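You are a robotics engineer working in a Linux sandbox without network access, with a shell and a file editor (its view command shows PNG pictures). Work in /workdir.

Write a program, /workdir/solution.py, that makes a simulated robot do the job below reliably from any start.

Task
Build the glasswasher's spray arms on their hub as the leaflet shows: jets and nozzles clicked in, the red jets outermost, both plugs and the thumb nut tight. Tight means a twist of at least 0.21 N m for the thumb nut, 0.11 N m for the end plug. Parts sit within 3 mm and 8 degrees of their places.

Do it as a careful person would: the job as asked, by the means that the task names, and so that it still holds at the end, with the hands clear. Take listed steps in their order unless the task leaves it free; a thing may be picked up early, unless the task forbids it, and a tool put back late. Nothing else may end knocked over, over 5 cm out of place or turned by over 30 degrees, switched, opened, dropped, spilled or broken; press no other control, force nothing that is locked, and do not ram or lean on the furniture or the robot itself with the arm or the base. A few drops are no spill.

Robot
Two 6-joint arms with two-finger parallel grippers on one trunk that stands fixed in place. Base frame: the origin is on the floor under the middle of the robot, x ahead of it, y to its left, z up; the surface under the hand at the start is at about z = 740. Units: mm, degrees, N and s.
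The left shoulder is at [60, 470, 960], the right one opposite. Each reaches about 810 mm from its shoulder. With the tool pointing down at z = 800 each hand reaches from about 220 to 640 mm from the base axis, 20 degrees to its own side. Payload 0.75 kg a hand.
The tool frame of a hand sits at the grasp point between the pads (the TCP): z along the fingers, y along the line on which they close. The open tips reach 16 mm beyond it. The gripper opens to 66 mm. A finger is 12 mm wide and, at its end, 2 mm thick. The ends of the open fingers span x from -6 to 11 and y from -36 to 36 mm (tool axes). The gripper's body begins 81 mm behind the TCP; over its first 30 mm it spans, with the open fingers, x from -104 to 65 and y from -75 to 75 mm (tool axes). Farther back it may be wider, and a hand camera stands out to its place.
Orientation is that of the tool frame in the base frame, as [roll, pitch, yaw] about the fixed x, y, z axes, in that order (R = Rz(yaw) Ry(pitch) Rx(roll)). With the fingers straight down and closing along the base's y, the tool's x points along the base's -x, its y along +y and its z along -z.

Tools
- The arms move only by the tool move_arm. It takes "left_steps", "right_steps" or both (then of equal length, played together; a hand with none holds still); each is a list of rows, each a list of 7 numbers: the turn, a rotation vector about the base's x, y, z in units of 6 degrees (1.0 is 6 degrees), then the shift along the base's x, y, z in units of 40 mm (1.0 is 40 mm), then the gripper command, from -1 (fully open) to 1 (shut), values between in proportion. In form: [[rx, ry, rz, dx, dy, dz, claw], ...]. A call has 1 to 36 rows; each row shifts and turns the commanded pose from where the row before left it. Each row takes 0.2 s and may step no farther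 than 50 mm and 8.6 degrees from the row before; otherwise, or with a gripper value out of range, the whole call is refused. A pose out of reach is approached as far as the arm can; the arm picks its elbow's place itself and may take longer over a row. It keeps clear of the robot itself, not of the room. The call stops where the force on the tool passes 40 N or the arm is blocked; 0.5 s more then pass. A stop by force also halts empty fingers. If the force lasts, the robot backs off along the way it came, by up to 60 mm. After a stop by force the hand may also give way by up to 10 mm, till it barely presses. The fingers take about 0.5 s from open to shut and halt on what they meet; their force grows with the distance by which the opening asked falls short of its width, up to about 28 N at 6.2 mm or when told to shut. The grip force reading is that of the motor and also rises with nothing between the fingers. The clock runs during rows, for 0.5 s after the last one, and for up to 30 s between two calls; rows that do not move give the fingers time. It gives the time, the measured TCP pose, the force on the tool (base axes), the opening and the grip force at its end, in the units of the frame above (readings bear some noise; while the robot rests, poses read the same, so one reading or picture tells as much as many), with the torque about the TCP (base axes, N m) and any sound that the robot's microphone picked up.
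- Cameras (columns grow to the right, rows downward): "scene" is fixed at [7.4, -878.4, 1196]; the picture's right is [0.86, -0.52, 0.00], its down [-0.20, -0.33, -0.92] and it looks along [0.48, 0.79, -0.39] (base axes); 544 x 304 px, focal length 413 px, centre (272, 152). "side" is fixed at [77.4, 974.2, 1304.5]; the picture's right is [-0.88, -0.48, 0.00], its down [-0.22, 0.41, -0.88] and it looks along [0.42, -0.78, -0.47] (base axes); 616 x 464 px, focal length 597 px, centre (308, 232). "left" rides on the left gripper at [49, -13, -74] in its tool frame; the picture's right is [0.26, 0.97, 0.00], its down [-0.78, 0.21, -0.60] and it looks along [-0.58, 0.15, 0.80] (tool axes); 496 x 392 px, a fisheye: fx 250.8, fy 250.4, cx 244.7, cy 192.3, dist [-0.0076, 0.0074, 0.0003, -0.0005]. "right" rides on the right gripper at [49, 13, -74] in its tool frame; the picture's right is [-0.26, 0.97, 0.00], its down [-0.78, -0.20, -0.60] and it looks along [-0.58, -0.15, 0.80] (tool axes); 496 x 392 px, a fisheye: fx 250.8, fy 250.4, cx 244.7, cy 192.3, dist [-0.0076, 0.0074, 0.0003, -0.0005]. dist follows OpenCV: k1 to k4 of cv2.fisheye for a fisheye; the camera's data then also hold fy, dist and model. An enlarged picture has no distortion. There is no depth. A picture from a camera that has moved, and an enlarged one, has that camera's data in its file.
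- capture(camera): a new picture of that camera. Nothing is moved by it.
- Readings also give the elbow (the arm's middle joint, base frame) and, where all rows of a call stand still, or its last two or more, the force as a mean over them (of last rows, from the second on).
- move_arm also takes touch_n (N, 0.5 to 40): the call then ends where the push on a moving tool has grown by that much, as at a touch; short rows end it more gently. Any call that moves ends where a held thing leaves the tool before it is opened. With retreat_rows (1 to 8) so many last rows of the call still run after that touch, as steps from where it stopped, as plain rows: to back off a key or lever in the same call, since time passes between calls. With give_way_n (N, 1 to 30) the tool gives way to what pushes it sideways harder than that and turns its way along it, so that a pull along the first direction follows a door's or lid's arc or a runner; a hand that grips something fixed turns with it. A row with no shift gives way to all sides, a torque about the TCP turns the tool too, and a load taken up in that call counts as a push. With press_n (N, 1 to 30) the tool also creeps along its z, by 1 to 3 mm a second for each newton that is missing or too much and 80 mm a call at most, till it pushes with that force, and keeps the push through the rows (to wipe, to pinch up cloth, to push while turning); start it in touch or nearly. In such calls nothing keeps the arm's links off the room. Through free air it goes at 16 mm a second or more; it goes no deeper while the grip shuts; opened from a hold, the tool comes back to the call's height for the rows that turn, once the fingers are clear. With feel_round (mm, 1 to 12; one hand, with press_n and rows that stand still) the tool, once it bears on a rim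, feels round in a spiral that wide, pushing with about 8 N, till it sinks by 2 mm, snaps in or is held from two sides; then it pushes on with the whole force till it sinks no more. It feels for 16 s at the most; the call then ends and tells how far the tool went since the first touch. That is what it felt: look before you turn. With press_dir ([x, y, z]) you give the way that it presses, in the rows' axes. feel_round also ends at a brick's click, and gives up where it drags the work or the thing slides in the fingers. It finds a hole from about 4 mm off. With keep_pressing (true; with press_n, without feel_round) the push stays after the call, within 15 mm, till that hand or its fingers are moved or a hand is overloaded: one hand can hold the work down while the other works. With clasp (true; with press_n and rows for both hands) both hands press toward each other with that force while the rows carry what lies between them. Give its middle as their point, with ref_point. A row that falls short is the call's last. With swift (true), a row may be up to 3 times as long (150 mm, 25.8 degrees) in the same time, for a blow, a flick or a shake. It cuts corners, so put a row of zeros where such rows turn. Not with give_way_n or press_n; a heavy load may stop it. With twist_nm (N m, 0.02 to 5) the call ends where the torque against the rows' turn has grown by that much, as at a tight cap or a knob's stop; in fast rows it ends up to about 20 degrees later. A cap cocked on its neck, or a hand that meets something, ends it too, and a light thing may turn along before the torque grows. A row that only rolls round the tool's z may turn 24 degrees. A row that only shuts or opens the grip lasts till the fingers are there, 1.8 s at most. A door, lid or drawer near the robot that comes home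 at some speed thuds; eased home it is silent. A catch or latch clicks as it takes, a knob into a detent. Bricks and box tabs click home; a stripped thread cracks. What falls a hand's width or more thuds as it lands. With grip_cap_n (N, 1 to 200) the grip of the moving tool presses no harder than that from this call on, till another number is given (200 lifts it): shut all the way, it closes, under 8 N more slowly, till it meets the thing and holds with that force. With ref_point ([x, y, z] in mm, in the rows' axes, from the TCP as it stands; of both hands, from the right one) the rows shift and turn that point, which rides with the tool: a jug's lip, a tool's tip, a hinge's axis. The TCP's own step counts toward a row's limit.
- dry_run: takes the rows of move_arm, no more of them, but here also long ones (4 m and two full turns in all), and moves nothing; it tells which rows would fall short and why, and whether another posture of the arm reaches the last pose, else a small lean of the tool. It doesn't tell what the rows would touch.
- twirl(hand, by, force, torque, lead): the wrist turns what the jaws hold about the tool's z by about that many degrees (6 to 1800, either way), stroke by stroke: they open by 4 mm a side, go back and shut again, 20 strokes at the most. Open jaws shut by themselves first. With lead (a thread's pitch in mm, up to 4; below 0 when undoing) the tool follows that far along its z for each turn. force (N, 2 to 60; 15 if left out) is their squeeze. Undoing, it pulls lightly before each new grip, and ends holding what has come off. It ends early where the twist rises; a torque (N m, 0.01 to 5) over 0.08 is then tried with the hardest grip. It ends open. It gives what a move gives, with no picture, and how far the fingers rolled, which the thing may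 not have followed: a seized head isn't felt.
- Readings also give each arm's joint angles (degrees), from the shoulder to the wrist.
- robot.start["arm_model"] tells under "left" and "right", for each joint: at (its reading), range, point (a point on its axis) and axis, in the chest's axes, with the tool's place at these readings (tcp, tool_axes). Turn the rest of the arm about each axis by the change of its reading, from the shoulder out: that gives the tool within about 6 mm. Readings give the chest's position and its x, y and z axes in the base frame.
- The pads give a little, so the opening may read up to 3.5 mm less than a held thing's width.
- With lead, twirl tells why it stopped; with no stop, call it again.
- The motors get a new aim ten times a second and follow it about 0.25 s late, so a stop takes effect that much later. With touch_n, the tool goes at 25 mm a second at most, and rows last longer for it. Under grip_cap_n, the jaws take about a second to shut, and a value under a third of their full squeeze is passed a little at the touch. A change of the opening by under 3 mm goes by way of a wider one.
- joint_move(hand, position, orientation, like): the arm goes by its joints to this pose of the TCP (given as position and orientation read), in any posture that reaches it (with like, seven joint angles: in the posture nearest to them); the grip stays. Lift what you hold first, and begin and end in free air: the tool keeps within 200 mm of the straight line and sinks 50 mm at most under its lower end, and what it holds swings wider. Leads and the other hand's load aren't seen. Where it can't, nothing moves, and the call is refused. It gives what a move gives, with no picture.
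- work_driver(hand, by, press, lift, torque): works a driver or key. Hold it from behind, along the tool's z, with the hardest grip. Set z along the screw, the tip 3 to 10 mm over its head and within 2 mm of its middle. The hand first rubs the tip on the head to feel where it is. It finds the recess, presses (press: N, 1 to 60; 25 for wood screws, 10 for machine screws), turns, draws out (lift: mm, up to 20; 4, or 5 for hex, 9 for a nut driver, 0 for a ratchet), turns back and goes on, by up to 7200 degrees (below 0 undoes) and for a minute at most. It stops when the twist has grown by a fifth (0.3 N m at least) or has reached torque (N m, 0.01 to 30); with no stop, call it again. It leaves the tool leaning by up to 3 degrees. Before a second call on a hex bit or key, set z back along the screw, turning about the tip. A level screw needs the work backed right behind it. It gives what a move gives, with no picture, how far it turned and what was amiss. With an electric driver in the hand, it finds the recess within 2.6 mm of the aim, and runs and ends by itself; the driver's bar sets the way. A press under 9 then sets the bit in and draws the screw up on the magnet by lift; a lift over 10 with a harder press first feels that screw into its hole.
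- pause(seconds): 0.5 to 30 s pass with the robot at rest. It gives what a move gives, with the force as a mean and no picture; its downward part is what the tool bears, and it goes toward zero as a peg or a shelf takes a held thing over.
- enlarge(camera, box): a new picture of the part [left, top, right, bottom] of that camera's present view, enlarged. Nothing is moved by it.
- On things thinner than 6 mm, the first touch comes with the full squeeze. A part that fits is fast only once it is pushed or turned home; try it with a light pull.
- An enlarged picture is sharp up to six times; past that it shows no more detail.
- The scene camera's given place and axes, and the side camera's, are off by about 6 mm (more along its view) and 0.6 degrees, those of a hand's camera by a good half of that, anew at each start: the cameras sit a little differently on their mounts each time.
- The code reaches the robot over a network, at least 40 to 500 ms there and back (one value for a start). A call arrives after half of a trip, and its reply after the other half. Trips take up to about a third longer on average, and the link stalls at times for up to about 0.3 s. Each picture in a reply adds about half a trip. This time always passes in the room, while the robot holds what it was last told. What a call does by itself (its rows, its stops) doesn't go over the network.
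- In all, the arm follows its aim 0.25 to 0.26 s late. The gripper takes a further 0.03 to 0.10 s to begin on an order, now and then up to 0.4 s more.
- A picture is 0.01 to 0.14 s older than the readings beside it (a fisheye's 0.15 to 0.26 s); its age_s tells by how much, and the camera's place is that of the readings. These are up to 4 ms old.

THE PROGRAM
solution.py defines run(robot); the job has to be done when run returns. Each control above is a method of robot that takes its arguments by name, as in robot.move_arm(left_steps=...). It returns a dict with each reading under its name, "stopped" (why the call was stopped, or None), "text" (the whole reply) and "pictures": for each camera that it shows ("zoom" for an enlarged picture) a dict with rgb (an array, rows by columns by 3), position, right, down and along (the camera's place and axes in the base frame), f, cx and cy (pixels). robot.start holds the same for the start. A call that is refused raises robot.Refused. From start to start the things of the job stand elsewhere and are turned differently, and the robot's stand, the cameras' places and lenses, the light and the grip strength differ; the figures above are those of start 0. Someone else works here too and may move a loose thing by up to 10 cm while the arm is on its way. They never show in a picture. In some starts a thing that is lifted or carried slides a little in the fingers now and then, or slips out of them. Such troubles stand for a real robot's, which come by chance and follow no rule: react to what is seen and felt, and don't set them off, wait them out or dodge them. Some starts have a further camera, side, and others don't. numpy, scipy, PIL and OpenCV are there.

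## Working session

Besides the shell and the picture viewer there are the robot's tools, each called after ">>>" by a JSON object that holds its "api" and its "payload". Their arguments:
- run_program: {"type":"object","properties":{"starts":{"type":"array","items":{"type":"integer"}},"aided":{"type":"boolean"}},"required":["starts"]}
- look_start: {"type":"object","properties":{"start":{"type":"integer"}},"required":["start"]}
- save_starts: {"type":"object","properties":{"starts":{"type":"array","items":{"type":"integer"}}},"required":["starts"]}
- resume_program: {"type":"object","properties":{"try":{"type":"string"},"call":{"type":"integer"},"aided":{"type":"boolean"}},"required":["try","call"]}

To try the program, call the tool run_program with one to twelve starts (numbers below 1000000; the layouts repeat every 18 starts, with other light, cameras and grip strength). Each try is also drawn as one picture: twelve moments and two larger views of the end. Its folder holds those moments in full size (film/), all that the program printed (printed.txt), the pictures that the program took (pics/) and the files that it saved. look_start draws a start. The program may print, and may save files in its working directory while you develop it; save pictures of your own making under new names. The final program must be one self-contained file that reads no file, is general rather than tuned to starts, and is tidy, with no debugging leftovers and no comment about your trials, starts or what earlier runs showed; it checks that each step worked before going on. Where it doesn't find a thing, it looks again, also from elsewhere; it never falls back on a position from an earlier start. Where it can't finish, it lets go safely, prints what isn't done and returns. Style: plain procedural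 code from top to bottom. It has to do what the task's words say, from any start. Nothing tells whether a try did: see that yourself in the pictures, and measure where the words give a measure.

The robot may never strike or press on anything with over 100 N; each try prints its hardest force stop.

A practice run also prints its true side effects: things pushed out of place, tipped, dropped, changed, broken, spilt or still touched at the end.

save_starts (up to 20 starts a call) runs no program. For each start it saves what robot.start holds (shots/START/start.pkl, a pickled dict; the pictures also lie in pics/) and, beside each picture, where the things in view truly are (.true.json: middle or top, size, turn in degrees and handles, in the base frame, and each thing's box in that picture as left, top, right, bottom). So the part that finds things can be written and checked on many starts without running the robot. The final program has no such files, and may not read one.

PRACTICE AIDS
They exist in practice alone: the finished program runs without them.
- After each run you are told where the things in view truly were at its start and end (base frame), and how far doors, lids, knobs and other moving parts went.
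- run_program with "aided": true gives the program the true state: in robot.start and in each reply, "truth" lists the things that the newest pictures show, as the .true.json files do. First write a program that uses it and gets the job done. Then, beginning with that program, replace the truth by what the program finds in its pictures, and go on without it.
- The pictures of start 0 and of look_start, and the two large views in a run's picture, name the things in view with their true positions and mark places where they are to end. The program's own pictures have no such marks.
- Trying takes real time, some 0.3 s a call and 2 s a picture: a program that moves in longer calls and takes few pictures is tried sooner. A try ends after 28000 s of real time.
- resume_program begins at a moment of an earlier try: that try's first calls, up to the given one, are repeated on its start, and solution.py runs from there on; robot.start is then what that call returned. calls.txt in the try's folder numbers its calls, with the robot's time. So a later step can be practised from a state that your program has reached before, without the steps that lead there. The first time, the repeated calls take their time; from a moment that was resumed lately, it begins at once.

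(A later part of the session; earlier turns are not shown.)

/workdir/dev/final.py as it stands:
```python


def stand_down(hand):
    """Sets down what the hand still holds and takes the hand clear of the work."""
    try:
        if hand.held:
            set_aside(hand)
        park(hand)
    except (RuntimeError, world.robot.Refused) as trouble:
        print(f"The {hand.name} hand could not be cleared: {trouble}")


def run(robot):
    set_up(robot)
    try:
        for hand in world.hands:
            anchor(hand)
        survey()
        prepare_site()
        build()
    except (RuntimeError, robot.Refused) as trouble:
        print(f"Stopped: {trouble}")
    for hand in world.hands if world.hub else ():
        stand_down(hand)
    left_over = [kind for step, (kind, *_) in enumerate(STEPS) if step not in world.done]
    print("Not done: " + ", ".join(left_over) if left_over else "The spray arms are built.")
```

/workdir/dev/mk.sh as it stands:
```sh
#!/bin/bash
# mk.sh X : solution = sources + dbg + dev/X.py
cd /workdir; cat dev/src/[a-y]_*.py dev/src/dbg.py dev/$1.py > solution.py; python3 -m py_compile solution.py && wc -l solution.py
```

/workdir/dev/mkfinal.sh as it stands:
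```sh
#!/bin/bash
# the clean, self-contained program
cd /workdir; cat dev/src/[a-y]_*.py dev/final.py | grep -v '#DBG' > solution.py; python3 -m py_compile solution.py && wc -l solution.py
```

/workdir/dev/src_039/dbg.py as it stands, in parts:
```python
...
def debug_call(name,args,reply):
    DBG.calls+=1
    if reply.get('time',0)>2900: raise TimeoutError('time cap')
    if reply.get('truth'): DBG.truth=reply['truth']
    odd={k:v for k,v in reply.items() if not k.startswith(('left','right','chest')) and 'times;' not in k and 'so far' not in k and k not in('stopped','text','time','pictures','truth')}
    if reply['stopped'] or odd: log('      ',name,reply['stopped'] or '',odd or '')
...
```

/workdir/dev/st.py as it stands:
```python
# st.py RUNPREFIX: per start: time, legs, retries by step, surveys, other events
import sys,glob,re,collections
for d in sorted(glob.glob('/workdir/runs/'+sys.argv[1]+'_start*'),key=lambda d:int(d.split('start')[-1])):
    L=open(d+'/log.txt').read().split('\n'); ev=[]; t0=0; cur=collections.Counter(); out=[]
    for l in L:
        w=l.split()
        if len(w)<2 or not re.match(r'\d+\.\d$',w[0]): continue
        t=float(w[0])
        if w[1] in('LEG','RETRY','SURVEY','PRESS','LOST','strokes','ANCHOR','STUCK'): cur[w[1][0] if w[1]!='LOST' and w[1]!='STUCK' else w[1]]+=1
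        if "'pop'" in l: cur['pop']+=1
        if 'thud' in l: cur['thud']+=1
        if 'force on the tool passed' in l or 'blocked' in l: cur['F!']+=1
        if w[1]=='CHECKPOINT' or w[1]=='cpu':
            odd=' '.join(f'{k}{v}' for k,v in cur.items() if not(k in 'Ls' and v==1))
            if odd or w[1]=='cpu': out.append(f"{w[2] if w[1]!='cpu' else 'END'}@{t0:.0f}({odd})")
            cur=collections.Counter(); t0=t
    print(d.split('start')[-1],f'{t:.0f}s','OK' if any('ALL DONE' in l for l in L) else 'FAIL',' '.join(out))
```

View /workdir/dev/o.png

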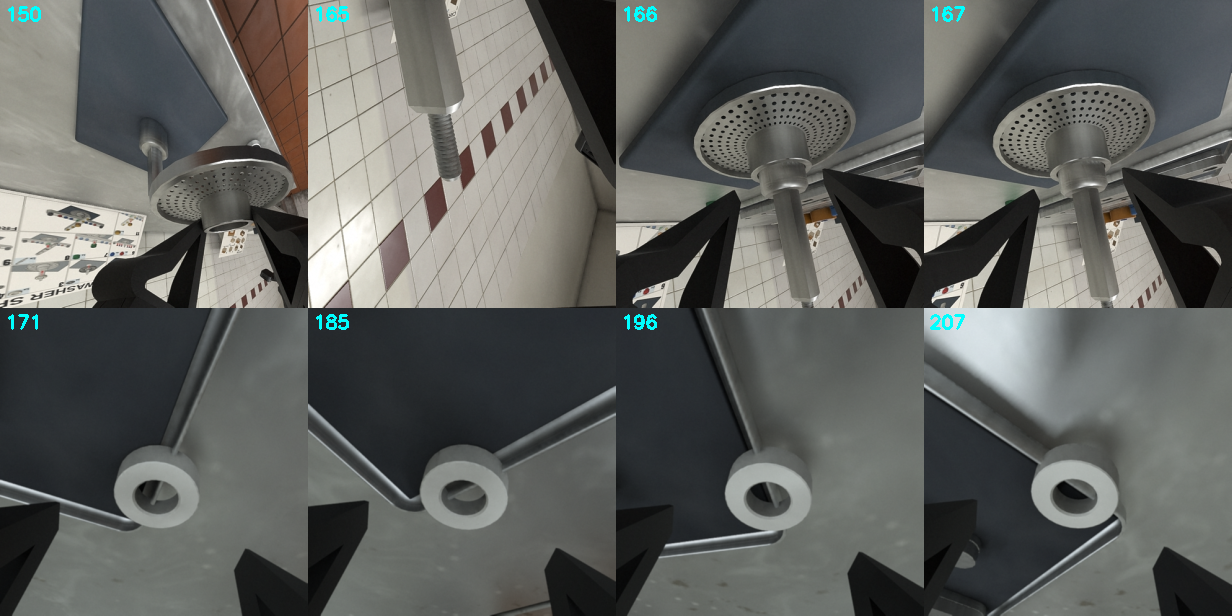

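```bash
cd /workdir && for r in 030 031; do echo == $r; awk '/^def main/{p=1} p' runs/${r}_start27/solution.py | head -60 | cut -c1-220; cut -c1-160 runs/${r}_start27/log.txt | grep -v "glide" | head -60; done; ls runs/029_start27/*.pkl; grep CHECKPOINT runs/029_start27/log.txt
```

```text
== 030
def main(robot):
    restore(robot)
    part=loose_for(1)[0]
    leg=plan_way(part,seat_of(1),keep_out(world.hub.place)); hand=leg.hand
    log(leg.grip); approach(leg)
    grip=leg.grip*[1,0,1,1]
    if not grasp(hand,part,grip): return
    take_hold(hand,part,grip); report(hand,part,'gripped')
    base=held_pose(hand); mid=middle_of(base)
    def go(rot,dz,force,speed=12,rest=0):
        R=turn(np.array(rot,float))
        glide(hand,*tool_for(hand,mid+dz*UP-6*(R@base.axes)[:,2],R@base.axes),speed,force=force*UP,rest=rest)
    for k in range(3):
        go([0,0,0],3,3,rest=20); report(hand,part,'pull')
    for rot in ([0,0,15],[0,0,-15],[0,0,0]):
        go(rot,3,3); report(hand,part,f'twist {rot}')
    for rot in ([12,0,0],[-12,0,0],[0,0,0],[0,12,0],[0,-12,0],[0,0,0]):
        go(rot,3,3); report(hand,part,f'rock {rot}')
    go([0,0,0],15,0,rest=5); report(hand,part,'lift')
    go([0,0,0],0,0,rest=5); report(hand,part,'down')
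    let_go(hand); inspect(hand,part)
def run(robot): guarded(main,robot)
 348.5 [22.5  3.5  0.   0. ]
 358.9   inspect bearing ring v 0 [641.6 516.7 745.3] d [ 0.5  1.5 -1.5] tilt 0.2 sup 0.71 0.8
 364.2   grip 38.9 24.1
 364.2 gripped v 1 held [641.6 516.2 745.3] F [-5.8 -1.   3.1] M [ 0.2 -0.2 -1.4] open 38.9 [([645.0, 510.0, 755.0], 25.0, 0)]
 369.3 pull v 2 held [641.  517.1 747.5] F [ 1.7  0.1 -7.4] M [ 0.5 -0.4  0.2] open 38.9 [([644.0, 511.0, 757.0], 25.0, 0)]
 374.4 pull v 3 held [639.9 517.6 747.8] F [ 2.  -0.5 -6.9] M [ 0.9 -0.4  0.9] open 38.9 [([644.0, 511.0, 757.0], 25.0, 0)]
 379.5 pull v 4 held [640.2 517.1 748.7] F [ 2.9  0.6 -7.1] M [0.9 0.7 1.9] open 38.9 [([644.0, 511.0, 758.0], 25.0, 0)]
 382.0 twist [0, 0, 15] v 5 held [641.1 518.3 749.2] F [-7.7  0.5 -3.1] M [-0.6  0.  -5.5] open 38.2 [([644.0, 512.0, 757.0], 25.0, 1)]
 385.9 twist [0, 0, -15] v 6 held [642.  516.1 750.1] F [-6.4 -1.5 -2.3] M [ 0.4 -0.4  1.3] open 38.4 [([645.0, 510.0, 755.0], 25.0, 0)]
 388.4 twist [0, 0, 0] v 7 held [643.1 516.3 750.8] F [ 7.1  0.4 -5.1] M [-0.6  0.6 -2.8] open 38.9 [([645.0, 510.0, 755.0], 25.0, 0)]
 390.6 rock [12, 0, 0] v 8 held [647.4 505.7 756.8] F [ 0.7 -2.   2.3] M [-1.2  0.2 -0.7] open 0.0 [([644.0, 519.0, 755.0], 26.0, 0)]
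 391.7        move_arm stopped in row 1 (left hand): the held thing left the tool; the commanded pose is now the measured one {'stopped in row 1 (left hand)': '
 392.5 rock [-12, 0, 0] v 9 held [647.4 505.8 757. ] F [ 0.8 -0.3 -0.4] M [-0.1 -0.7 -0.3] open 0.0 [([644.0, 519.0, 755.0], 26.0, 0)]
 394.8 rock [0, 0, 0] v 10 held [647.4 519.1 757.2] F [-5.4 -0.2  1.1] M [ 0.  -0.3  0.6] open 0.0 [([644.0, 519.0, 755.0], 26.0, 0)]
 397.1 rock [0, 12, 0] v 11 held [645.2 518.7 757.2] F [-7.3  0.8  1.1] M [-0.5 -0.9 -0.5] open 0.0 [([644.0, 519.0, 755.0], 26.0, 0)]
 400.6 rock [0, -12, 0] v 12 held [649.9 518.3 759. ] F [ 4.7  0.1 -1.8] M [ 0.1  0.6 -0.4] open 0.0 [([644.0, 519.0, 755.0], 26.0, 0)]
 402.9 rock [0, 0, 0] v 13 held [648.  519.6 758.3] F [-5.4 -0.4  1.1] M [-0.1 -0.7 -0.3] open 0.0 [([644.0, 519.0, 755.0], 26.0, 0)]
 405.2 lift v 14 held [641.4 518.6 759.8] F [ 5.3  1.5 -2.5] M [ 0.1 -0.2  0. ] open 0.0 [([644.0, 519.0, 755.0], 26.0, 0)]
 407.6 down v 15 held [642.6 519.9 750. ] F [-3.5  0.8  6.4] M [ 0.5  1.1 -0.7] open 0.0 [([644.0, 519.0, 755.0], 26.0, 0)]
 416.6   inspect bearing ring v 16 [637.5 514.8 760.7] d [-5.  -5.1 10.6] tilt 48.67 sup 0.4 0.8
 416.6 cpu 3.11 MB 140 wall 579.37
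== 031
def main(robot):
    restore(robot)
    part=loose_for(1)[0]
    leg=plan_way(part,seat_of(1),keep_out(world.hub.place)); hand=leg.hand
    log(leg.grip); approach(leg)
    out=world.trays[0].axes[:,1]; log(out, world.trays[0].place, plan_distance(world.trays[0],part.place[None]))
    spot=new_thing('spot',part.place+12*UP+16*out)
    grip=np.array([5.,0,0,0])
    reach_in(hand,spot,grip)
    place,axes=grip_pose(spot,grip); report(hand,part,'over')
    for push in (3,8,14,20,26,30):
        ok=glide(hand,place-5*UP,axes,4,force=-push*UP,rest=8); report(hand,part,f'press {push} {ok}')
        if not ok: break
    relax(hand); back_off(hand); set_jaws(hand,66); inspect(hand,part)
def run(robot): guarded(main,robot)
 348.5 [22.5  3.5  0.   0. ]
 358.9   inspect bearing ring v 0 [641.7 516.5 744.6] d [ 0.6  1.3 -2.1] tilt 0.16 sup 0.71 0.8
 358.9 [ 0.1  1.  -0. ] [479.  409.7 739.6] [-0.4]
 363.9 over v 1 F [-2.7  0.1  0.9] M [-0.1  0.3  0.1] open 0.0 [([645.0, 509.0, 755.0], 25.0, 0)]
 366.8 press 3 True v 2 F [ 0.2  0.2 11.1] M [-0.4  1.5 -0.3] open 0.0 [([645.0, 509.0, 755.0], 25.0, 1)]
 369.4 press 8 True v 3 F [-6.4  1.  19.3] M [-0.4  1.3 -0.3] open 0.0 [([645.0, 509.0, 755.0], 25.0, 2)]
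 372.1 press 14 True v 4 F [ 6.   1.5 21. ] M [ 1.3  0.9 -0.3] open 0.0 [([645.0, 509.0, 754.0], 25.0, 2)]
 374.7 press 20 True v 5 F [ 0.   2.2 34.6] M [ 0.7  2.  -0.5] open 0.0 [([645.0, 509.0, 754.0], 25.0, 2)]
 376.2        move_arm stopped in row 4 (left hand): the force on the tool passed its limit at 40 N (the readings are from after the stop); the commanded pose i
 377.3 press 26 False v 6 F [-2.5 -0.3  0.7] M [0.1 0.  0.2] open 0.0 [([645.0, 509.0, 754.0], 25.0, 1)]
 381.9   inspect bearing ring v 7 [642.1 515.8 743.8] d [ 0.3 -0.7 -0.9] tilt 1.45 sup 0.78 0.8
 381.9 cpu 1.25 MB 141 wall 68.6
runs/029_start27/cp_0.pkl
runs/029_start27/cp_site.pkl
runs/029_start27/cp_survey.pkl
runs/029_start27/log.pkl
  57.4 CHECKPOINT survey call 35
 314.7 CHECKPOINT site call 152
 348.5 CHECKPOINT 0 call 174
```

```bash
cd /workdir && cp -r dev/src dev/src_041 && sed -i "s/>2900: raise/>3600: raise/" dev/src/dbg.py && dev/mk.sh y1; df -h /workdir | tail -1
```

```text
2563 solution.py
/dev/vda        252G   15G   67G  19% /
```

>>> {"api": "run_program", "payload": {"starts": [102,108,109,112,113,114,115,116,118,119,120,121]}}

```text
start 102: the program ran to its end; ended at 1795 s after 996 calls; force stops 0; side effects: none; picture: runs/041_start102/film.png
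truly, at the start (base frame, mm): spray arm hub middle [495.0, 150.0, 816.0], turned -90.0 degrees; scrap screen middle [555.0, -220.0, 757.0], turned -90.0 degrees; bearing ring middle [671.0, 549.0, 754.0], turned -163.0 degrees; wash arm middle [498.0, 399.0, 759.0], turned -6.0 degrees; spacer sleeve middle [456.0, 292.0, 753.0], turned 136.0 degrees; rinse arm middle [505.0, 473.0, 756.0], turned -96.0 degrees; thrust washer middle [502.0, 682.0, 744.0], turned -59.0 degrees; thumb nut middle [660.0, -119.0, 750.0], turned -28.0 degrees; wash jet middle [313.0, -176.0, 755.0], turned -15.0 degrees; wash jet middle [540.0, -14.0, 751.0], turned 132.0 degrees; wash jet middle [287.0, 50.0, 751.0], turned 149.0 degrees; wash jet middle [393.0, 45.0, 751.0], turned 126.0 degrees; drive jet middle [348.0, 74.0, 751.0], turned -34.0 degrees; drive jet middle [333.0, 22.0, 751.0], turned -48.0 degrees; end plug middle [578.0, -344.0, 752.0], turned -8.0 degrees; end plug middle [440.0, -361.0, 756.0], turned -136.0 degrees
truly, at the end (base frame, mm): spray arm hub middle [381.0, 158.0, 816.0], turned -95.0 degrees; scrap screen middle [381.0, 159.0, 766.0], turned -103.0 degrees; bearing ring middle [381.0, 159.0, 801.0], turned 88.0 degrees; wash arm middle [381.0, 159.0, 818.0], turned -94.0 degrees; spacer sleeve middle [381.0, 159.0, 842.0], turned 117.0 degrees; rinse arm middle [381.0, 159.0, 863.0], turned -93.0 degrees; thrust washer middle [381.0, 159.0, 875.0], turned -126.0 degrees; thumb nut middle [381.0, 158.0, 889.0], turned 34.0 degrees; wash jet middle [376.0, 79.0, 831.0], turned 48.0 degrees; wash jet middle [386.0, 238.0, 831.0], turned 108.0 degrees; wash jet middle [378.0, 111.0, 831.0], turned -177.0 degrees; wash jet middle [384.0, 207.0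, 831.0], turned 108.0 degrees; drive jet middle [374.0, 47.0, 831.0], turned -32.0 degrees; drive jet middle [388.0, 270.0, 831.0], turned -54.0 degrees; end plug middle [391.0, 320.0, 835.0], turned -75.0 degrees; end plug middle [371.0, -3.0, 835.0], turned -74.0 degrees
ALL DONE

start 108: the program ran to its end; ended at 1574 s after 866 calls; force stops 0; side effects: none; picture: runs/041_start108/film.png
truly, at the start (base frame, mm): spray arm hub middle [501.0, 114.0, 816.0], turned 77.0 degrees; scrap screen middle [551.0, -278.0, 757.0], turned -90.0 degrees; bearing ring middle [695.0, 560.0, 746.0], turned -22.0 degrees; wash arm middle [509.0, 306.0, 759.0], turned -1.0 degrees; spacer sleeve middle [344.0, 477.0, 761.0], turned -119.0 degrees; rinse arm middle [511.0, 381.0, 756.0], turned -91.0 degrees; thrust washer middle [339.0, 149.0, 744.0], turned 96.0 degrees; thumb nut middle [268.0, -390.0, 750.0], turned 133.0 degrees; wash jet middle [581.0, -59.0, 751.0], turned 150.0 degrees; wash jet middle [322.0, -77.0, 751.0], turned -138.0 degrees; wash jet middle [276.0, 37.0, 751.0], turned 13.0 degrees; wash jet middle [321.0, 4.0, 751.0], turned 120.0 degrees; drive jet middle [481.0, -471.0, 751.0], turned -5.0 degrees; drive jet middle [599.0, -106.0, 751.0], turned -171.0 degrees; end plug middle [414.0, -117.0, 756.0], turned 150.0 degrees; end plug middle [522.0, -437.0, 756.0], turned 15.0 degrees
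truly, at the end (base frame, mm): spray arm hub middle [409.0, 125.0, 816.0], turned 73.0 degrees; scrap screen middle [409.0, 126.0, 766.0], turned -101.0 degrees; bearing ring middle [409.0, 125.0, 801.0], turned -56.0 degrees; wash arm middle [409.0, 125.0, 818.0], turned -108.0 degrees; spacer sleeve middle [408.0, 126.0, 842.0], turned -167.0 degrees; rinse arm middle [409.0, 126.0, 863.0], turned -105.0 degrees; thrust washer middle [408.0, 126.0, 875.0], turned -174.0 degrees; thumb nut middle [409.0, 125.0, 889.0], turned 84.0 degrees; wash jet middle [434.0, 201.0, 831.0], turned -164.0 degrees; wash jet middle [384.0, 49.0, 831.0], turned -138.0 degrees; wash jet middle [424.0, 171.0, 831.0], turned 3.0 degrees; wash jet middle [394.0, 80.0, 831.0], turned 78.0 degrees; drive jet middle [374.0, 19.0, 831.0], turned 54.0 degrees; drive jet middle [444.0, 232.0, 831.0], turned -107.0 degrees; end plug middle [460.0, 279.0, 835.0], turned 47.0 degrees; end plug middle [358.0, -28.0, 835.0], turned 86.0 degrees
ALL DONE

start 109: the program ran to its end; ended at 1396 s after 854 calls; force stops 0; side effects: none; picture: runs/041_start109/film.png
truly, at the start (base frame, mm): spray arm hub middle [545.0, 0.0, 816.0], turned -90.0 degrees; scrap screen middle [605.0, -370.0, 757.0], turned -90.0 degrees; bearing ring middle [623.0, 161.0, 746.0], turned 68.0 degrees; wash arm middle [540.0, 265.0, 759.0], turned 0.0 degrees; spacer sleeve middle [539.0, 140.0, 753.0], turned -57.0 degrees; rinse arm middle [540.0, 340.0, 756.0], turned -90.0 degrees; thrust washer middle [339.0, 200.0, 744.0], turned 75.0 degrees; thumb nut middle [582.0, -507.0, 750.0], turned 11.0 degrees; wash jet middle [367.0, -259.0, 755.0], turned 58.0 degrees; wash jet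 middle [432.0, -148.0, 751.0], turned 72.0 degrees; wash jet middle [337.0, -393.0, 751.0], turned 15.0 degrees; wash jet middle [367.0, -309.0, 755.0], turned 89.0 degrees; drive jet middle [575.0, -191.0, 751.0], turned -94.0 degrees; drive jet middle [379.0, -45.0, 751.0], turned 122.0 degrees; end plug middle [525.0, -183.0, 756.0], turned 77.0 degrees; end plug middle [546.0, -271.0, 760.0], turned -11.0 degrees
truly, at the end (base frame, mm): spray arm hub middle [395.0, 56.0, 816.0], turned -96.0 degrees; scrap screen middle [396.0, 56.0, 766.0], turned -71.0 degrees; bearing ring middle [395.0, 56.0, 801.0], turned 59.0 degrees; wash arm middle [395.0, 56.0, 818.0], turned -95.0 degrees; spacer sleeve middle [395.0, 56.0, 842.0], turned -66.0 degrees; rinse arm middle [395.0, 56.0, 863.0], turned -94.0 degrees; thrust washer middle [395.0, 56.0, 875.0], turned 147.0 degrees; thumb nut middle [395.0, 56.0, 889.0], turned 117.0 degrees; wash jet middle [402.0, 136.0, 831.0], turned 173.0 degrees; wash jet middle [391.0, 8.0, 831.0], turned 66.0 degrees; wash jet middle [399.0, 104.0, 831.0], turned 160.0 degrees; wash jet middle [389.0, -23.0, 831.0], turned 144.0 degrees; drive jet middle [404.0, 168.0, 831.0], turned -30.0 degrees; drive jet middle [386.0, -55.0, 831.0], turned 110.0 degrees; end plug middle [409.0, 218.0, 835.0], turned 108.0 degrees; end plug middle [382.0, -105.0, 835.0], turned 31.0 degrees
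ALL DONE

start 112: the program ran to its end; ended at 1512 s after 933 calls; force stops 0; side effects: none; picture: runs/041_start112/film.png
truly, at the start (base frame, mm): spray arm hub middle [501.0, 55.0, 816.0], turned -92.0 degrees; scrap screen middle [555.0, -320.0, 757.0], turned -90.0 degrees; bearing ring middle [667.0, 342.0, 754.0], turned -31.0 degrees; wash arm middle [645.0, 62.0, 751.0], turned -89.0 degrees; spacer sleeve middle [400.0, 354.0, 761.0], turned 5.0 degrees; rinse arm middle [478.0, 509.0, 756.0], turned 81.0 degrees; thrust washer middle [345.0, 129.0, 744.0], turned -180.0 degrees; thumb nut middle [406.0, -116.0, 750.0], turned 36.0 degrees; wash jet middle [599.0, -206.0, 755.0], turned 126.0 degrees; wash jet middle [331.0, 7.0, 751.0], turned 123.0 degrees; wash jet middle [335.0, -77.0, 751.0], turned -13.0 degrees; wash jet middle [398.0, 53.0, 751.0], turned 64.0 degrees; drive jet middle [382.0, 6.0, 751.0], turned 116.0 degrees; drive jet middle [271.0, -335.0, 751.0], turned -29.0 degrees; end plug middle [277.0, -405.0, 756.0], turned -52.0 degrees; end plug middle [352.0, -132.0, 752.0], turned -170.0 degrees
truly, at the end (base frame, mm): spray arm hub middle [400.0, 95.0, 816.0], turned -84.0 degrees; scrap screen middle [400.0, 95.0, 766.0], turned -90.0 degrees; bearing ring middle [400.0, 95.0, 801.0], turned -70.0 degrees; wash arm middle [400.0, 96.0, 818.0], turned -85.0 degrees; spacer sleeve middle [400.0, 96.0, 842.0], turned -32.0 degrees; rinse arm middle [400.0, 95.0, 863.0], turned 96.0 degrees; thrust washer middle [400.0, 95.0, 875.0], turned 178.0 degrees; thumb nut middle [400.0, 95.0, 889.0], turned 20.0 degrees; wash jet middle [394.0, 175.0, 831.0], turned 179.0 degrees; wash jet middle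 [396.0, 143.0, 831.0], turned 139.0 degrees; wash jet middle [406.0, 16.0, 831.0], turned -18.0 degrees; wash jet middle [404.0, 48.0, 831.0], turned 25.0 degrees; drive jet middle [409.0, -16.0, 831.0], turned 72.0 degrees; drive jet middle [391.0, 207.0, 831.0], turned 54.0 degrees; end plug middle [413.0, -66.0, 835.0], turned 0.0 degrees; end plug middle [387.0, 257.0, 835.0], turned -67.0 degrees
ALL DONE

start 113: the program ran to its end; ended at 1544 s after 941 calls; force stops 0; side effects: none; picture: runs/041_start113/film.png
truly, at the start (base frame, mm): spray arm hub middle [435.0, 169.0, 816.0], turned 91.0 degrees; scrap screen middle [555.0, -220.0, 757.0], turned -90.0 degrees; bearing ring middle [620.0, 569.0, 754.0], turned 165.0 degrees; wash arm middle [651.0, 160.0, 751.0], turned -95.0 degrees; spacer sleeve middle [356.0, 326.0, 753.0], turned -36.0 degrees; rinse arm middle [488.0, 507.0, 756.0], turned -90.0 degrees; thrust washer middle [660.0, 495.0, 752.0], turned 118.0 degrees; thumb nut middle [574.0, 45.0, 750.0], turned 148.0 degrees; wash jet middle [583.0, 108.0, 751.0], turned -20.0 degrees; wash jet middle [516.0, -130.0, 755.0], turned 156.0 degrees; wash jet middle [483.0, -355.0, 751.0], turned 109.0 degrees; wash jet middle [304.0, -331.0, 751.0], turned 82.0 degrees; drive jet middle [312.0, 61.0, 751.0], turned 167.0 degrees; drive jet middle [314.0, -212.0, 755.0], turned -41.0 degrees; end plug middle [347.0, -2.0, 756.0], turned 113.0 degrees; end plug middle [286.0, -105.0, 756.0], turned 34.0 degrees
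truly, at the end (base frame, mm): spray arm hub middle [447.0, 100.0, 816.0], turned 90.0 degrees; scrap screen middle [446.0, 100.0, 766.0], turned -24.0 degrees; bearing ring middle [447.0, 100.0, 801.0], turned 113.0 degrees; wash arm middle [447.0, 100.0, 818.0], turned -90.0 degrees; spacer sleeve middle [447.0, 100.0, 842.0], turned -66.0 degrees; rinse arm middle [446.0, 100.0, 863.0], turned -89.0 degrees; thrust washer middle [446.0, 100.0, 875.0], turned 76.0 degrees; thumb nut middle [447.0, 100.0, 889.0], turned 74.0 degrees; wash jet middle [447.0, 52.0, 831.0], turned 30.0 degrees; wash jet middle [446.0, 148.0, 831.0], turned -169.0 degrees; wash jet middle [447.0, 20.0, 831.0], turned 105.0 degrees; wash jet middle [446.0, 180.0, 831.0], turned 82.0 degrees; drive jet middle [446.0, 212.0, 831.0], turned 160.0 degrees; drive jet middle [447.0, -12.0, 831.0], turned 9.0 degrees; end plug middle [448.0, -62.0, 835.0], turned 113.0 degrees; end plug middle [446.0, 262.0, 835.0], turned 95.0 degrees
ALL DONE

start 114: the program ran to its end; ended at 1559 s after 933 calls; force stops 0; side effects: none; picture: runs/041_start114/film.png
truly, at the start (base frame, mm): spray arm hub middle [565.0, 150.0, 816.0], turned -23.0 degrees; scrap screen middle [605.0, -270.0, 757.0], turned -90.0 degrees; bearing ring middle [544.0, 511.0, 754.0], turned 7.0 degrees; wash arm middle [540.0, 365.0, 759.0], turned 0.0 degrees; spacer sleeve middle [583.0, 602.0, 753.0], turned -107.0 degrees; rinse arm middle [540.0, 440.0, 756.0], turned -90.0 degrees; thrust washer middle [432.0, 496.0, 752.0], turned -47.0 degrees; thumb nut middle [670.0, -79.0, 750.0], turned 98.0 degrees; wash jet middle [515.0, 6.0, 751.0], turned -133.0 degrees; wash jet middle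 [365.0, -241.0, 753.0], turned 75.0 degrees; wash jet middle [412.0, -60.0, 751.0], turned 59.0 degrees; wash jet middle [451.0, -72.0, 751.0], turned 75.0 degrees; drive jet middle [338.0, -285.0, 751.0], turned -31.0 degrees; drive jet middle [341.0, 14.0, 751.0], turned 146.0 degrees; end plug middle [383.0, -410.0, 756.0], turned 83.0 degrees; end plug middle [741.0, -212.0, 756.0], turned -145.0 degrees
truly, at the end (base frame, mm): spray arm hub middle [432.0, 191.0, 816.0], turned -18.0 degrees; scrap screen middle [432.0, 191.0, 766.0], turned -72.0 degrees; bearing ring middle [432.0, 191.0, 801.0], turned -31.0 degrees; wash arm middle [432.0, 191.0, 818.0], turned -17.0 degrees; spacer sleeve middle [432.0, 191.0, 842.0], turned -163.0 degrees; rinse arm middle [432.0, 191.0, 863.0], turned 163.0 degrees; thrust washer middle [432.0, 191.0, 875.0], turned -82.0 degrees; thumb nut middle [432.0, 191.0, 889.0], turned 123.0 degrees; wash jet middle [478.0, 177.0, 831.0], turned -109.0 degrees; wash jet middle [356.0, 215.0, 831.0], turned 144.0 degrees; wash jet middle [509.0, 168.0, 831.0], turned 66.0 degrees; wash jet middle [386.0, 206.0, 831.0], turned 105.0 degrees; drive jet middle [325.0, 225.0, 831.0], turned 44.0 degrees; drive jet middle [539.0, 158.0, 831.0], turned -179.0 degrees; end plug middle [587.0, 143.0, 835.0], turned -114.0 degrees; end plug middle [278.0, 240.0, 835.0], turned -47.0 degrees
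ALL DONE

start 115: the program ran to its end; ended at 1540 s after 914 calls; force stops 0; side effects: none; picture: runs/041_start115/film.png
truly, at the start (base frame, mm): spray arm hub middle [564.0, 45.0, 816.0], turned -73.0 degrees; scrap screen middle [543.0, -309.0, 757.0], turned -8.0 degrees; bearing ring middle [561.0, 218.0, 746.0], turned -145.0 degrees; wash arm middle [473.0, 346.0, 759.0], turned -4.0 degrees; spacer sleeve middle [336.0, 170.0, 753.0], turned 46.0 degrees; rinse arm middle [477.0, 421.0, 756.0], turned -94.0 degrees; thrust washer middle [462.0, 202.0, 744.0], turned 135.0 degrees; thumb nut middle [316.0, -123.0, 750.0], turned -158.0 degrees; wash jet middle [673.0, -185.0, 751.0], turned -128.0 degrees; wash jet middle [591.0, -185.0, 755.0], turned 13.0 degrees; wash jet middle [469.0, -177.0, 756.0], turned 78.0 degrees; wash jet middle [346.0, 107.0, 751.0], turned -133.0 degrees; drive jet middle [420.0, -419.0, 751.0], turned 108.0 degrees; drive jet middle [540.0, -136.0, 751.0], turned 130.0 degrees; end plug middle [407.0, -131.0, 756.0], turned -91.0 degrees; end plug middle [355.0, -49.0, 756.0], turned -159.0 degrees
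truly, at the end (base frame, mm): spray arm hub middle [395.0, 89.0, 816.0], turned -72.0 degrees; scrap screen middle [395.0, 89.0, 766.0], turned -8.0 degrees; bearing ring middle [395.0, 89.0, 801.0], turned -175.0 degrees; wash arm middle [395.0, 89.0, 818.0], turned -75.0 degrees; spacer sleeve middle [395.0, 89.0, 842.0], turned 46.0 degrees; rinse arm middle [395.0, 89.0, 863.0], turned -72.0 degrees; thrust washer middle [395.0, 89.0, 875.0], turned -166.0 degrees; thumb nut middle [395.0, 89.0, 889.0], turned -134.0 degrees; wash jet middle [374.0, 166.0, 831.0], turned -88.0 degrees; wash jet middle [383.0, 136.0, 831.0], turned -15.0 degrees; wash jet middle [416.0, 12.0, 831.0], turned 77.0 degrees; wash jet middle [408.0, 43.0, 831.0], turned -134.0 degrees; drive jet middle [366.0, 197.0, 831.0], turned -168.0 degrees; drive jet middle [424.0, -19.0, 831.0], turned 145.0 degrees; end plug middle [353.0, 246.0, 835.0], turned -143.0 degrees; end plug middle [437.0, -67.0, 835.0], turned -155.0 degrees
ALL DONE

start 116: the program ran to its end; ended at 1452 s after 831 calls; force stops 0; side effects: none; picture: runs/041_start116/film.png
truly, at the start (base frame, mm): spray arm hub middle [496.0, 166.0, 816.0], turned -96.0 degrees; scrap screen middle [555.0, -270.0, 757.0], turned -90.0 degrees; bearing ring middle [543.0, 599.0, 746.0], turned 150.0 degrees; wash arm middle [653.0, 121.0, 751.0], turned -95.0 degrees; spacer sleeve middle [456.0, 374.0, 761.0], turned -171.0 degrees; rinse arm middle [490.0, 440.0, 756.0], turned -90.0 degrees; thrust washer middle [439.0, 501.0, 752.0], turned -152.0 degrees; thumb nut middle [380.0, 105.0, 750.0], turned 103.0 degrees; wash jet middle [399.0, -301.0, 758.0], turned -28.0 degrees;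 wash jet middle [528.0, -138.0, 755.0], turned -131.0 degrees; wash jet middle [653.0, -344.0, 751.0], turned -163.0 degrees; wash jet middle [290.0, -144.0, 751.0], turned -109.0 degrees; drive jet middle [375.0, -382.0, 751.0], turned -141.0 degrees; drive jet middle [484.0, -163.0, 755.0], turned 117.0 degrees; end plug middle [702.0, -163.0, 756.0], turned 22.0 degrees; end plug middle [273.0, -188.0, 756.0], turned 67.0 degrees
truly, at the end (base frame, mm): spray arm hub middle [350.0, 169.0, 816.0], turned -98.0 degrees; scrap screen middle [350.0, 169.0, 766.0], turned -85.0 degrees; bearing ring middle [350.0, 170.0, 801.0], turned 93.0 degrees; wash arm middle [350.0, 170.0, 818.0], turned -98.0 degrees; spacer sleeve middle [350.0, 170.0, 842.0], turned 162.0 degrees; rinse arm middle [350.0, 170.0, 863.0], turned -96.0 degrees; thrust washer middle [350.0, 170.0, 875.0], turned 152.0 degrees; thumb nut middle [350.0, 169.0, 889.0], turned 107.0 degrees; wash jet middle [361.0, 249.0, 831.0], turned -86.0 degrees; wash jet middle [339.0, 90.0, 831.0], turned -104.0 degrees; wash jet middle [343.0, 122.0, 831.0], turned -110.0 degrees; wash jet middle [357.0, 217.0, 831.0], turned -98.0 degrees; drive jet middle [366.0, 280.0, 831.0], turned -52.0 degrees; drive jet middle [334.0, 59.0, 831.0], turned -178.0 degrees; end plug middle [373.0, 330.0, 835.0], turned -176.0 degrees; end plug middle [327.0, 9.0, 835.0], turned 96.0 degrees
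ALL DONE

start 118: the program ran to its end; ended at 1848 s after 1016 calls; force stops 0; side effects: none; picture: runs/041_start118/film.png
truly, at the start (base frame, mm): spray arm hub middle [572.0, 144.0, 816.0], turned -49.0 degrees; scrap screen middle [555.0, -220.0, 757.0], turned -90.0 degrees; bearing ring middle [503.0, 323.0, 746.0], turned 28.0 degrees; wash arm middle [512.0, 435.0, 759.0], turned -2.0 degrees; spacer sleeve middle [338.0, 277.0, 753.0], turned 98.0 degrees; rinse arm middle [515.0, 510.0, 756.0], turned -92.0 degrees; thrust washer middle [335.0, 204.0, 744.0], turned -64.0 degrees; thumb nut middle [361.0, 72.0, 750.0], turned -135.0 degrees; wash jet middle [303.0, 66.0, 751.0], turned -23.0 degrees; wash jet middle [667.0, -85.0, 751.0], turned 15.0 degrees; wash jet middle [514.0, -99.0, 755.0], turned 48.0 degrees; wash jet middle [434.0, -26.0, 751.0], turned -105.0 degrees; drive jet middle [404.0, -397.0, 751.0], turned 7.0 degrees; drive jet middle [372.0, -305.0, 751.0], turned -39.0 degrees; end plug middle [579.0, -331.0, 756.0], turned -101.0 degrees; end plug middle [332.0, -29.0, 756.0], turned -18.0 degrees
truly, at the end (base frame, mm): spray arm hub middle [414.0, 254.0, 816.0], turned -55.0 degrees; scrap screen middle [413.0, 254.0, 766.0], turned -74.0 degrees; bearing ring middle [414.0, 254.0, 801.0], turned 16.0 degrees; wash arm middle [414.0, 254.0, 818.0], turned -57.0 degrees; spacer sleeve middle [413.0, 254.0, 842.0], turned 101.0 degrees; rinse arm middle [414.0, 254.0, 863.0], turned -55.0 degrees; thrust washer middle [413.0, 254.0, 875.0], turned -168.0 degrees; thumb nut middle [414.0, 254.0, 889.0], turned 149.0 degrees; wash jet middle [439.0, 214.0, 831.0], turned 27.0 degrees;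 wash jet middle [457.0, 187.0, 831.0], turned 88.0 degrees; wash jet middle [388.0, 294.0, 831.0], turned -70.0 degrees; drive jet middle [474.0, 160.0, 831.0], turned 80.0 degrees; drive jet middle [353.0, 348.0, 831.0], turned -26.0 degrees; end plug middle [326.0, 390.0, 835.0], turned -4.0 degrees; end plug middle [501.0, 118.0, 835.0], turned 20.0 degrees; rinse nozzle middle [463.0, 288.0, 873.0], turned -169.0 degrees
ALL DONE

start 119: the program ran to its end; ended at 1491 s after 865 calls; force stops 0; side effects: none; picture: runs/041_start119/film.png
truly, at the start (base frame, mm): spray arm hub middle [568.0, 61.0, 816.0], turned -123.0 degrees; scrap screen middle [555.0, -270.0, 757.0], turned -90.0 degrees; bearing ring middle [633.0, 236.0, 746.0], turned 73.0 degrees; wash arm middle [355.0, 97.0, 751.0], turned 88.0 degrees; spacer sleeve middle [461.0, 273.0, 753.0], turned 118.0 degrees; rinse arm middle [486.0, 466.0, 756.0], turned 91.0 degrees; thrust washer middle [566.0, 219.0, 744.0], turned 86.0 degrees; thumb nut middle [597.0, -144.0, 754.0], turned 49.0 degrees; wash jet middle [281.0, -268.0, 751.0], turned -134.0 degrees; wash jet middle [483.0, -354.0, 751.0], turned -151.0 degrees; wash jet middle [436.0, -127.0, 756.0], turned -81.0 degrees; wash jet middle [718.0, -162.0, 751.0], turned -65.0 degrees; drive jet middle [411.0, -442.0, 751.0], turned -88.0 degrees; drive jet middle [307.0, -374.0, 751.0], turned -15.0 degrees; end plug middle [311.0, -226.0, 760.0], turned 159.0 degrees; end plug middle [292.0, -30.0, 756.0], turned -116.0 degrees
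truly, at the end (base frame, mm): spray arm hub middle [399.0, 111.0, 816.0], turned -119.0 degrees; scrap screen middle [399.0, 111.0, 766.0], turned -6.0 degrees; bearing ring middle [399.0, 111.0, 801.0], turned 53.0 degrees; wash arm middle [399.0, 111.0, 818.0], turned 63.0 degrees; spacer sleeve middle [399.0, 111.0, 842.0], turned 93.0 degrees; rinse arm middle [399.0, 111.0, 863.0], turned 62.0 degrees; thrust washer middle [399.0, 111.0, 875.0], turned 110.0 degrees; thumb nut middle [399.0, 111.0, 889.0], turned 66.0 degrees; wash jet middle [362.0, 40.0, 831.0], turned -178.0 degrees; wash jet middle [421.0, 154.0, 831.0], turned 174.0 degrees; wash jet middle [377.0, 68.0, 831.0], turned -78.0 degrees; wash jet middle [435.0, 182.0, 831.0], turned 33.0 degrees; drive jet middle [348.0, 11.0, 831.0], turned -26.0 degrees; drive jet middle [450.0, 210.0, 831.0], turned -26.0 degrees; end plug middle [473.0, 255.0, 835.0], turned -80.0 degrees; end plug middle [325.0, -33.0, 835.0], turned -99.0 degrees
ALL DONE

start 120: the program ran to its end; ended at 1351 s after 835 calls; force stops 0; side effects: none; picture: runs/041_start120/film.png
truly, at the start (base frame, mm): spray arm hub middle [495.0, 150.0, 816.0], turned -90.0 degrees; scrap screen middle [555.0, -220.0, 757.0], turned -90.0 degrees; bearing ring middle [671.0, 549.0, 754.0], turned -163.0 degrees; wash arm middle [498.0, 399.0, 759.0], turned -6.0 degrees; spacer sleeve middle [456.0, 292.0, 753.0], turned 136.0 degrees; rinse arm middle [505.0, 473.0, 756.0], turned -96.0 degrees; thrust washer middle [502.0, 682.0, 744.0], turned -59.0 degrees; thumb nut middle [660.0, -119.0, 750.0], turned -28.0 degrees; wash jet middle [313.0, -176.0, 755.0], turned -15.0 degrees; wash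 jet middle [540.0, -14.0, 751.0], turned 132.0 degrees; wash jet middle [287.0, 50.0, 751.0], turned 149.0 degrees; wash jet middle [393.0, 45.0, 751.0], turned 126.0 degrees; drive jet middle [348.0, 74.0, 751.0], turned -34.0 degrees; drive jet middle [333.0, 22.0, 751.0], turned -48.0 degrees; end plug middle [578.0, -344.0, 752.0], turned -8.0 degrees; end plug middle [440.0, -361.0, 756.0], turned -136.0 degrees
truly, at the end (base frame, mm): spray arm hub middle [384.0, 160.0, 816.0], turned -95.0 degrees; scrap screen middle [384.0, 160.0, 766.0], turned -103.0 degrees; bearing ring middle [383.0, 160.0, 801.0], turned 126.0 degrees; wash arm middle [383.0, 160.0, 818.0], turned -93.0 degrees; spacer sleeve middle [383.0, 160.0, 842.0], turned 118.0 degrees; rinse arm middle [383.0, 160.0, 863.0], turned -96.0 degrees; thrust washer middle [383.0, 160.0, 875.0], turned -96.0 degrees; thumb nut middle [384.0, 160.0, 889.0], turned 31.0 degrees; wash jet middle [379.0, 80.0, 831.0], turned 42.0 degrees; wash jet middle [388.0, 239.0, 831.0], turned 110.0 degrees; wash jet middle [381.0, 112.0, 831.0], turned -178.0 degrees; wash jet middle [386.0, 208.0, 831.0], turned 110.0 degrees; drive jet middle [377.0, 48.0, 831.0], turned -38.0 degrees; drive jet middle [390.0, 271.0, 831.0], turned -35.0 degrees; end plug middle [392.0, 321.0, 835.0], turned -77.0 degrees; end plug middle [375.0, -2.0, 835.0], turned -74.0 degrees
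ALL DONE

start 121: the program ran to its end; ended at 1994 s after 1061 calls; force stops 0; side effects: none; picture: runs/041_start121/film.png
truly, at the start (base frame, mm): spray arm hub middle [556.0, 146.0, 816.0], turned -126.0 degrees; scrap screen middle [605.0, -270.0, 757.0], turned -90.0 degrees; bearing ring middle [505.0, 632.0, 746.0], turned -14.0 degrees; wash arm middle [515.0, 359.0, 759.0], turned 0.0 degrees; spacer sleeve middle [483.0, 483.0, 761.0], turned 168.0 degrees; rinse arm middle [515.0, 434.0, 756.0], turned -90.0 degrees; thrust washer middle [580.0, 531.0, 752.0], turned -105.0 degrees; thumb nut middle [632.0, -28.0, 750.0], turned -12.0 degrees; wash jet middle [321.0, -307.0, 751.0], turned -45.0 degrees; wash jet middle [658.0, -128.0, 755.0], turned 101.0 degrees; wash jet middle [412.0, 93.0, 751.0], turned 13.0 degrees; wash jet middle [400.0, -80.0, 751.0], turned -24.0 degrees; drive jet middle [458.0, -447.0, 751.0], turned 63.0 degrees; drive jet middle [371.0, 91.0, 751.0], turned -139.0 degrees; end plug middle [326.0, -255.0, 756.0], turned -136.0 degrees; end plug middle [345.0, -409.0, 756.0], turned -91.0 degrees
truly, at the end (base frame, mm): spray arm hub middle [453.0, 172.0, 816.0], turned -129.0 degrees; scrap screen middle [452.0, 172.0, 766.0], turned 27.0 degrees; bearing ring middle [452.0, 172.0, 801.0], turned -73.0 degrees; wash arm middle [452.0, 172.0, 818.0], turned 51.0 degrees; spacer sleeve middle [452.0, 172.0, 842.0], turned 141.0 degrees; rinse arm middle [453.0, 172.0, 863.0], turned -129.0 degrees; thrust washer middle [452.0, 172.0, 875.0], turned 129.0 degrees; thumb nut middle [453.0, 172.0, 889.0], turned 63.0 degrees; wash jet middle [402.0, 109.0, 831.0], turned 66.0 degrees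; wash jet middle [502.0, 234.0, 831.0], turned 175.0 degrees; wash jet middle [422.0, 134.0, 831.0], turned 17.0 degrees; wash jet middle [482.0, 209.0, 831.0], turned -17.0 degrees; drive jet middle [522.0, 259.0, 831.0], turned -116.0 degrees; drive jet middle [382.0, 84.0, 831.0], turned -141.0 degrees; end plug middle [351.0, 45.0, 835.0], turned -56.0 degrees; end plug middle [554.0, 298.0, 835.0], turned -74.0 degrees
ALL DONE
```

```bash
cd /workdir; dev/mkfinal.sh; cp solution.py dev/solution_041.py; python3 dev/st.py 041
```

```text
2468 solution.py
102 1795s OK survey@0(S1) site@60(L7 S1) 0@298(R1) 3@422(L2) 4@597(L2) 15@1114(L3) 16@1180(L6 R2 LOST1 S1) END@1790()
108 1574s OK survey@0(S1) site@62(L3) 3@264(L2 S1) 6@772(L2) 10@921(L2) 15@1115(L2) END@1568()
109 1396s OK survey@0(S1) site@54(L5) 1@217(L2 S1) 4@505(L2) 6@710(L2) 8@786(L2) 10@852(L2) END@1390()
112 1512s OK survey@0(S1) site@54(L8) 2@323(L4) 3@401(L2) 6@765(L2) 10@886(L2) 14@1008(L2 R1) 15@1060(L2) END@1507()
113 1544s OK survey@0(S1) site@54(L3) 2@225(L4) 5@672(L3 S1) 8@876(L2) 10@967(L2) 15@1146(L2) 16@1205(L2) END@1539()
114 1559s OK survey@0(S1) 0@103(L4) 3@270(L2) 4@505(L2) 6@744(L2) 10@867(L3 R1) 14@1046(L2) 15@1090(L2) 16@1156(L2) 18@1261(L2) END@1554()
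115 1540s OK survey@0(S1) site@59(L6) 6@701(L2) 5@779(pop1 P2) 6@867(P1) 7@891(P1) 8@910(P1) 9@930(L2) 15@1130(L2) END@1534()
116 1452s OK survey@0(S1) site@57(L2) 2@212(L4) 4@484(L2) 6@714(L2) 10@872(L3) END@1446()
118 1848s OK survey@0(S1) site@64(L5) 0@215(L5) 4@592(L2) 5@800(L2) 6@871(L2) 8@970(L2) 9@1040(L2) 10@1104(L2) 14@1268(L2 R1 P1) 15@1382(L2) END@1842()
119 1491s OK survey@0(S1) site@59(L4) 4@498(L2) 6@723(L2) 7@776(L2) 10@869(L2) 15@1072(R1) END@1486()
120 1351s OK survey@0(S1) site@53(L6) 3@293(L2) 4@466(L2) 15@916(L2) 16@965(L2) END@1346()
121 1993s OK survey@0(S1) site@65(L6 F!1) 0@243(L5) 4@646(L6) 6@981(L2) 8@1078(L2) 10@1189(L2) 15@1382(L3 P1) 16@1507(L2) 17@1595(L3) 18@1651(L2) END@1988()
```

```bash
cd /workdir && ls && cmp solution.py dev/solution_041.py && wc -l solution.py && python3 -m py_compile solution.py && python3 -m pyflakes solution.py 2>&1 | head; python3 dev/st.py 041 | tail -40
```

```text
__pycache__
dev
pics
runs
shots
solution.py
start0
2468 solution.py
python3.13: No module named pyflakes
102 1795s OK survey@0(S1) site@60(L7 S1) 0@298(R1) 3@422(L2) 4@597(L2) 15@1114(L3) 16@1180(L6 R2 LOST1 S1) END@1790()
108 1574s OK survey@0(S1) site@62(L3) 3@264(L2 S1) 6@772(L2) 10@921(L2) 15@1115(L2) END@1568()
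109 1396s OK survey@0(S1) site@54(L5) 1@217(L2 S1) 4@505(L2) 6@710(L2) 8@786(L2) 10@852(L2) END@1390()
112 1512s OK survey@0(S1) site@54(L8) 2@323(L4) 3@401(L2) 6@765(L2) 10@886(L2) 14@1008(L2 R1) 15@1060(L2) END@1507()
113 1544s OK survey@0(S1) site@54(L3) 2@225(L4) 5@672(L3 S1) 8@876(L2) 10@967(L2) 15@1146(L2) 16@1205(L2) END@1539()
114 1559s OK survey@0(S1) 0@103(L4) 3@270(L2) 4@505(L2) 6@744(L2) 10@867(L3 R1) 14@1046(L2) 15@1090(L2) 16@1156(L2) 18@1261(L2) END@1554()
115 1540s OK survey@0(S1) site@59(L6) 6@701(L2) 5@779(pop1 P2) 6@867(P1) 7@891(P1) 8@910(P1) 9@930(L2) 15@1130(L2) END@1534()
116 1452s OK survey@0(S1) site@57(L2) 2@212(L4) 4@484(L2) 6@714(L2) 10@872(L3) END@1446()
118 1848s OK survey@0(S1) site@64(L5) 0@215(L5) 4@592(L2) 5@800(L2) 6@871(L2) 8@970(L2) 9@1040(L2) 10@1104(L2) 14@1268(L2 R1 P1) 15@1382(L2) END@1842()
119 1491s OK survey@0(S1) site@59(L4) 4@498(L2) 6@723(L2) 7@776(L2) 10@869(L2) 15@1072(R1) END@1486()
120 1351s OK survey@0(S1) site@53(L6) 3@293(L2) 4@466(L2) 15@916(L2) 16@965(L2) END@1346()
121 1993s OK survey@0(S1) site@65(L6 F!1) 0@243(L5) 4@646(L6) 6@981(L2) 8@1078(L2) 10@1189(L2) 15@1382(L3 P1) 16@1507(L2) 17@1595(L3) 18@1651(L2) END@1988()
```

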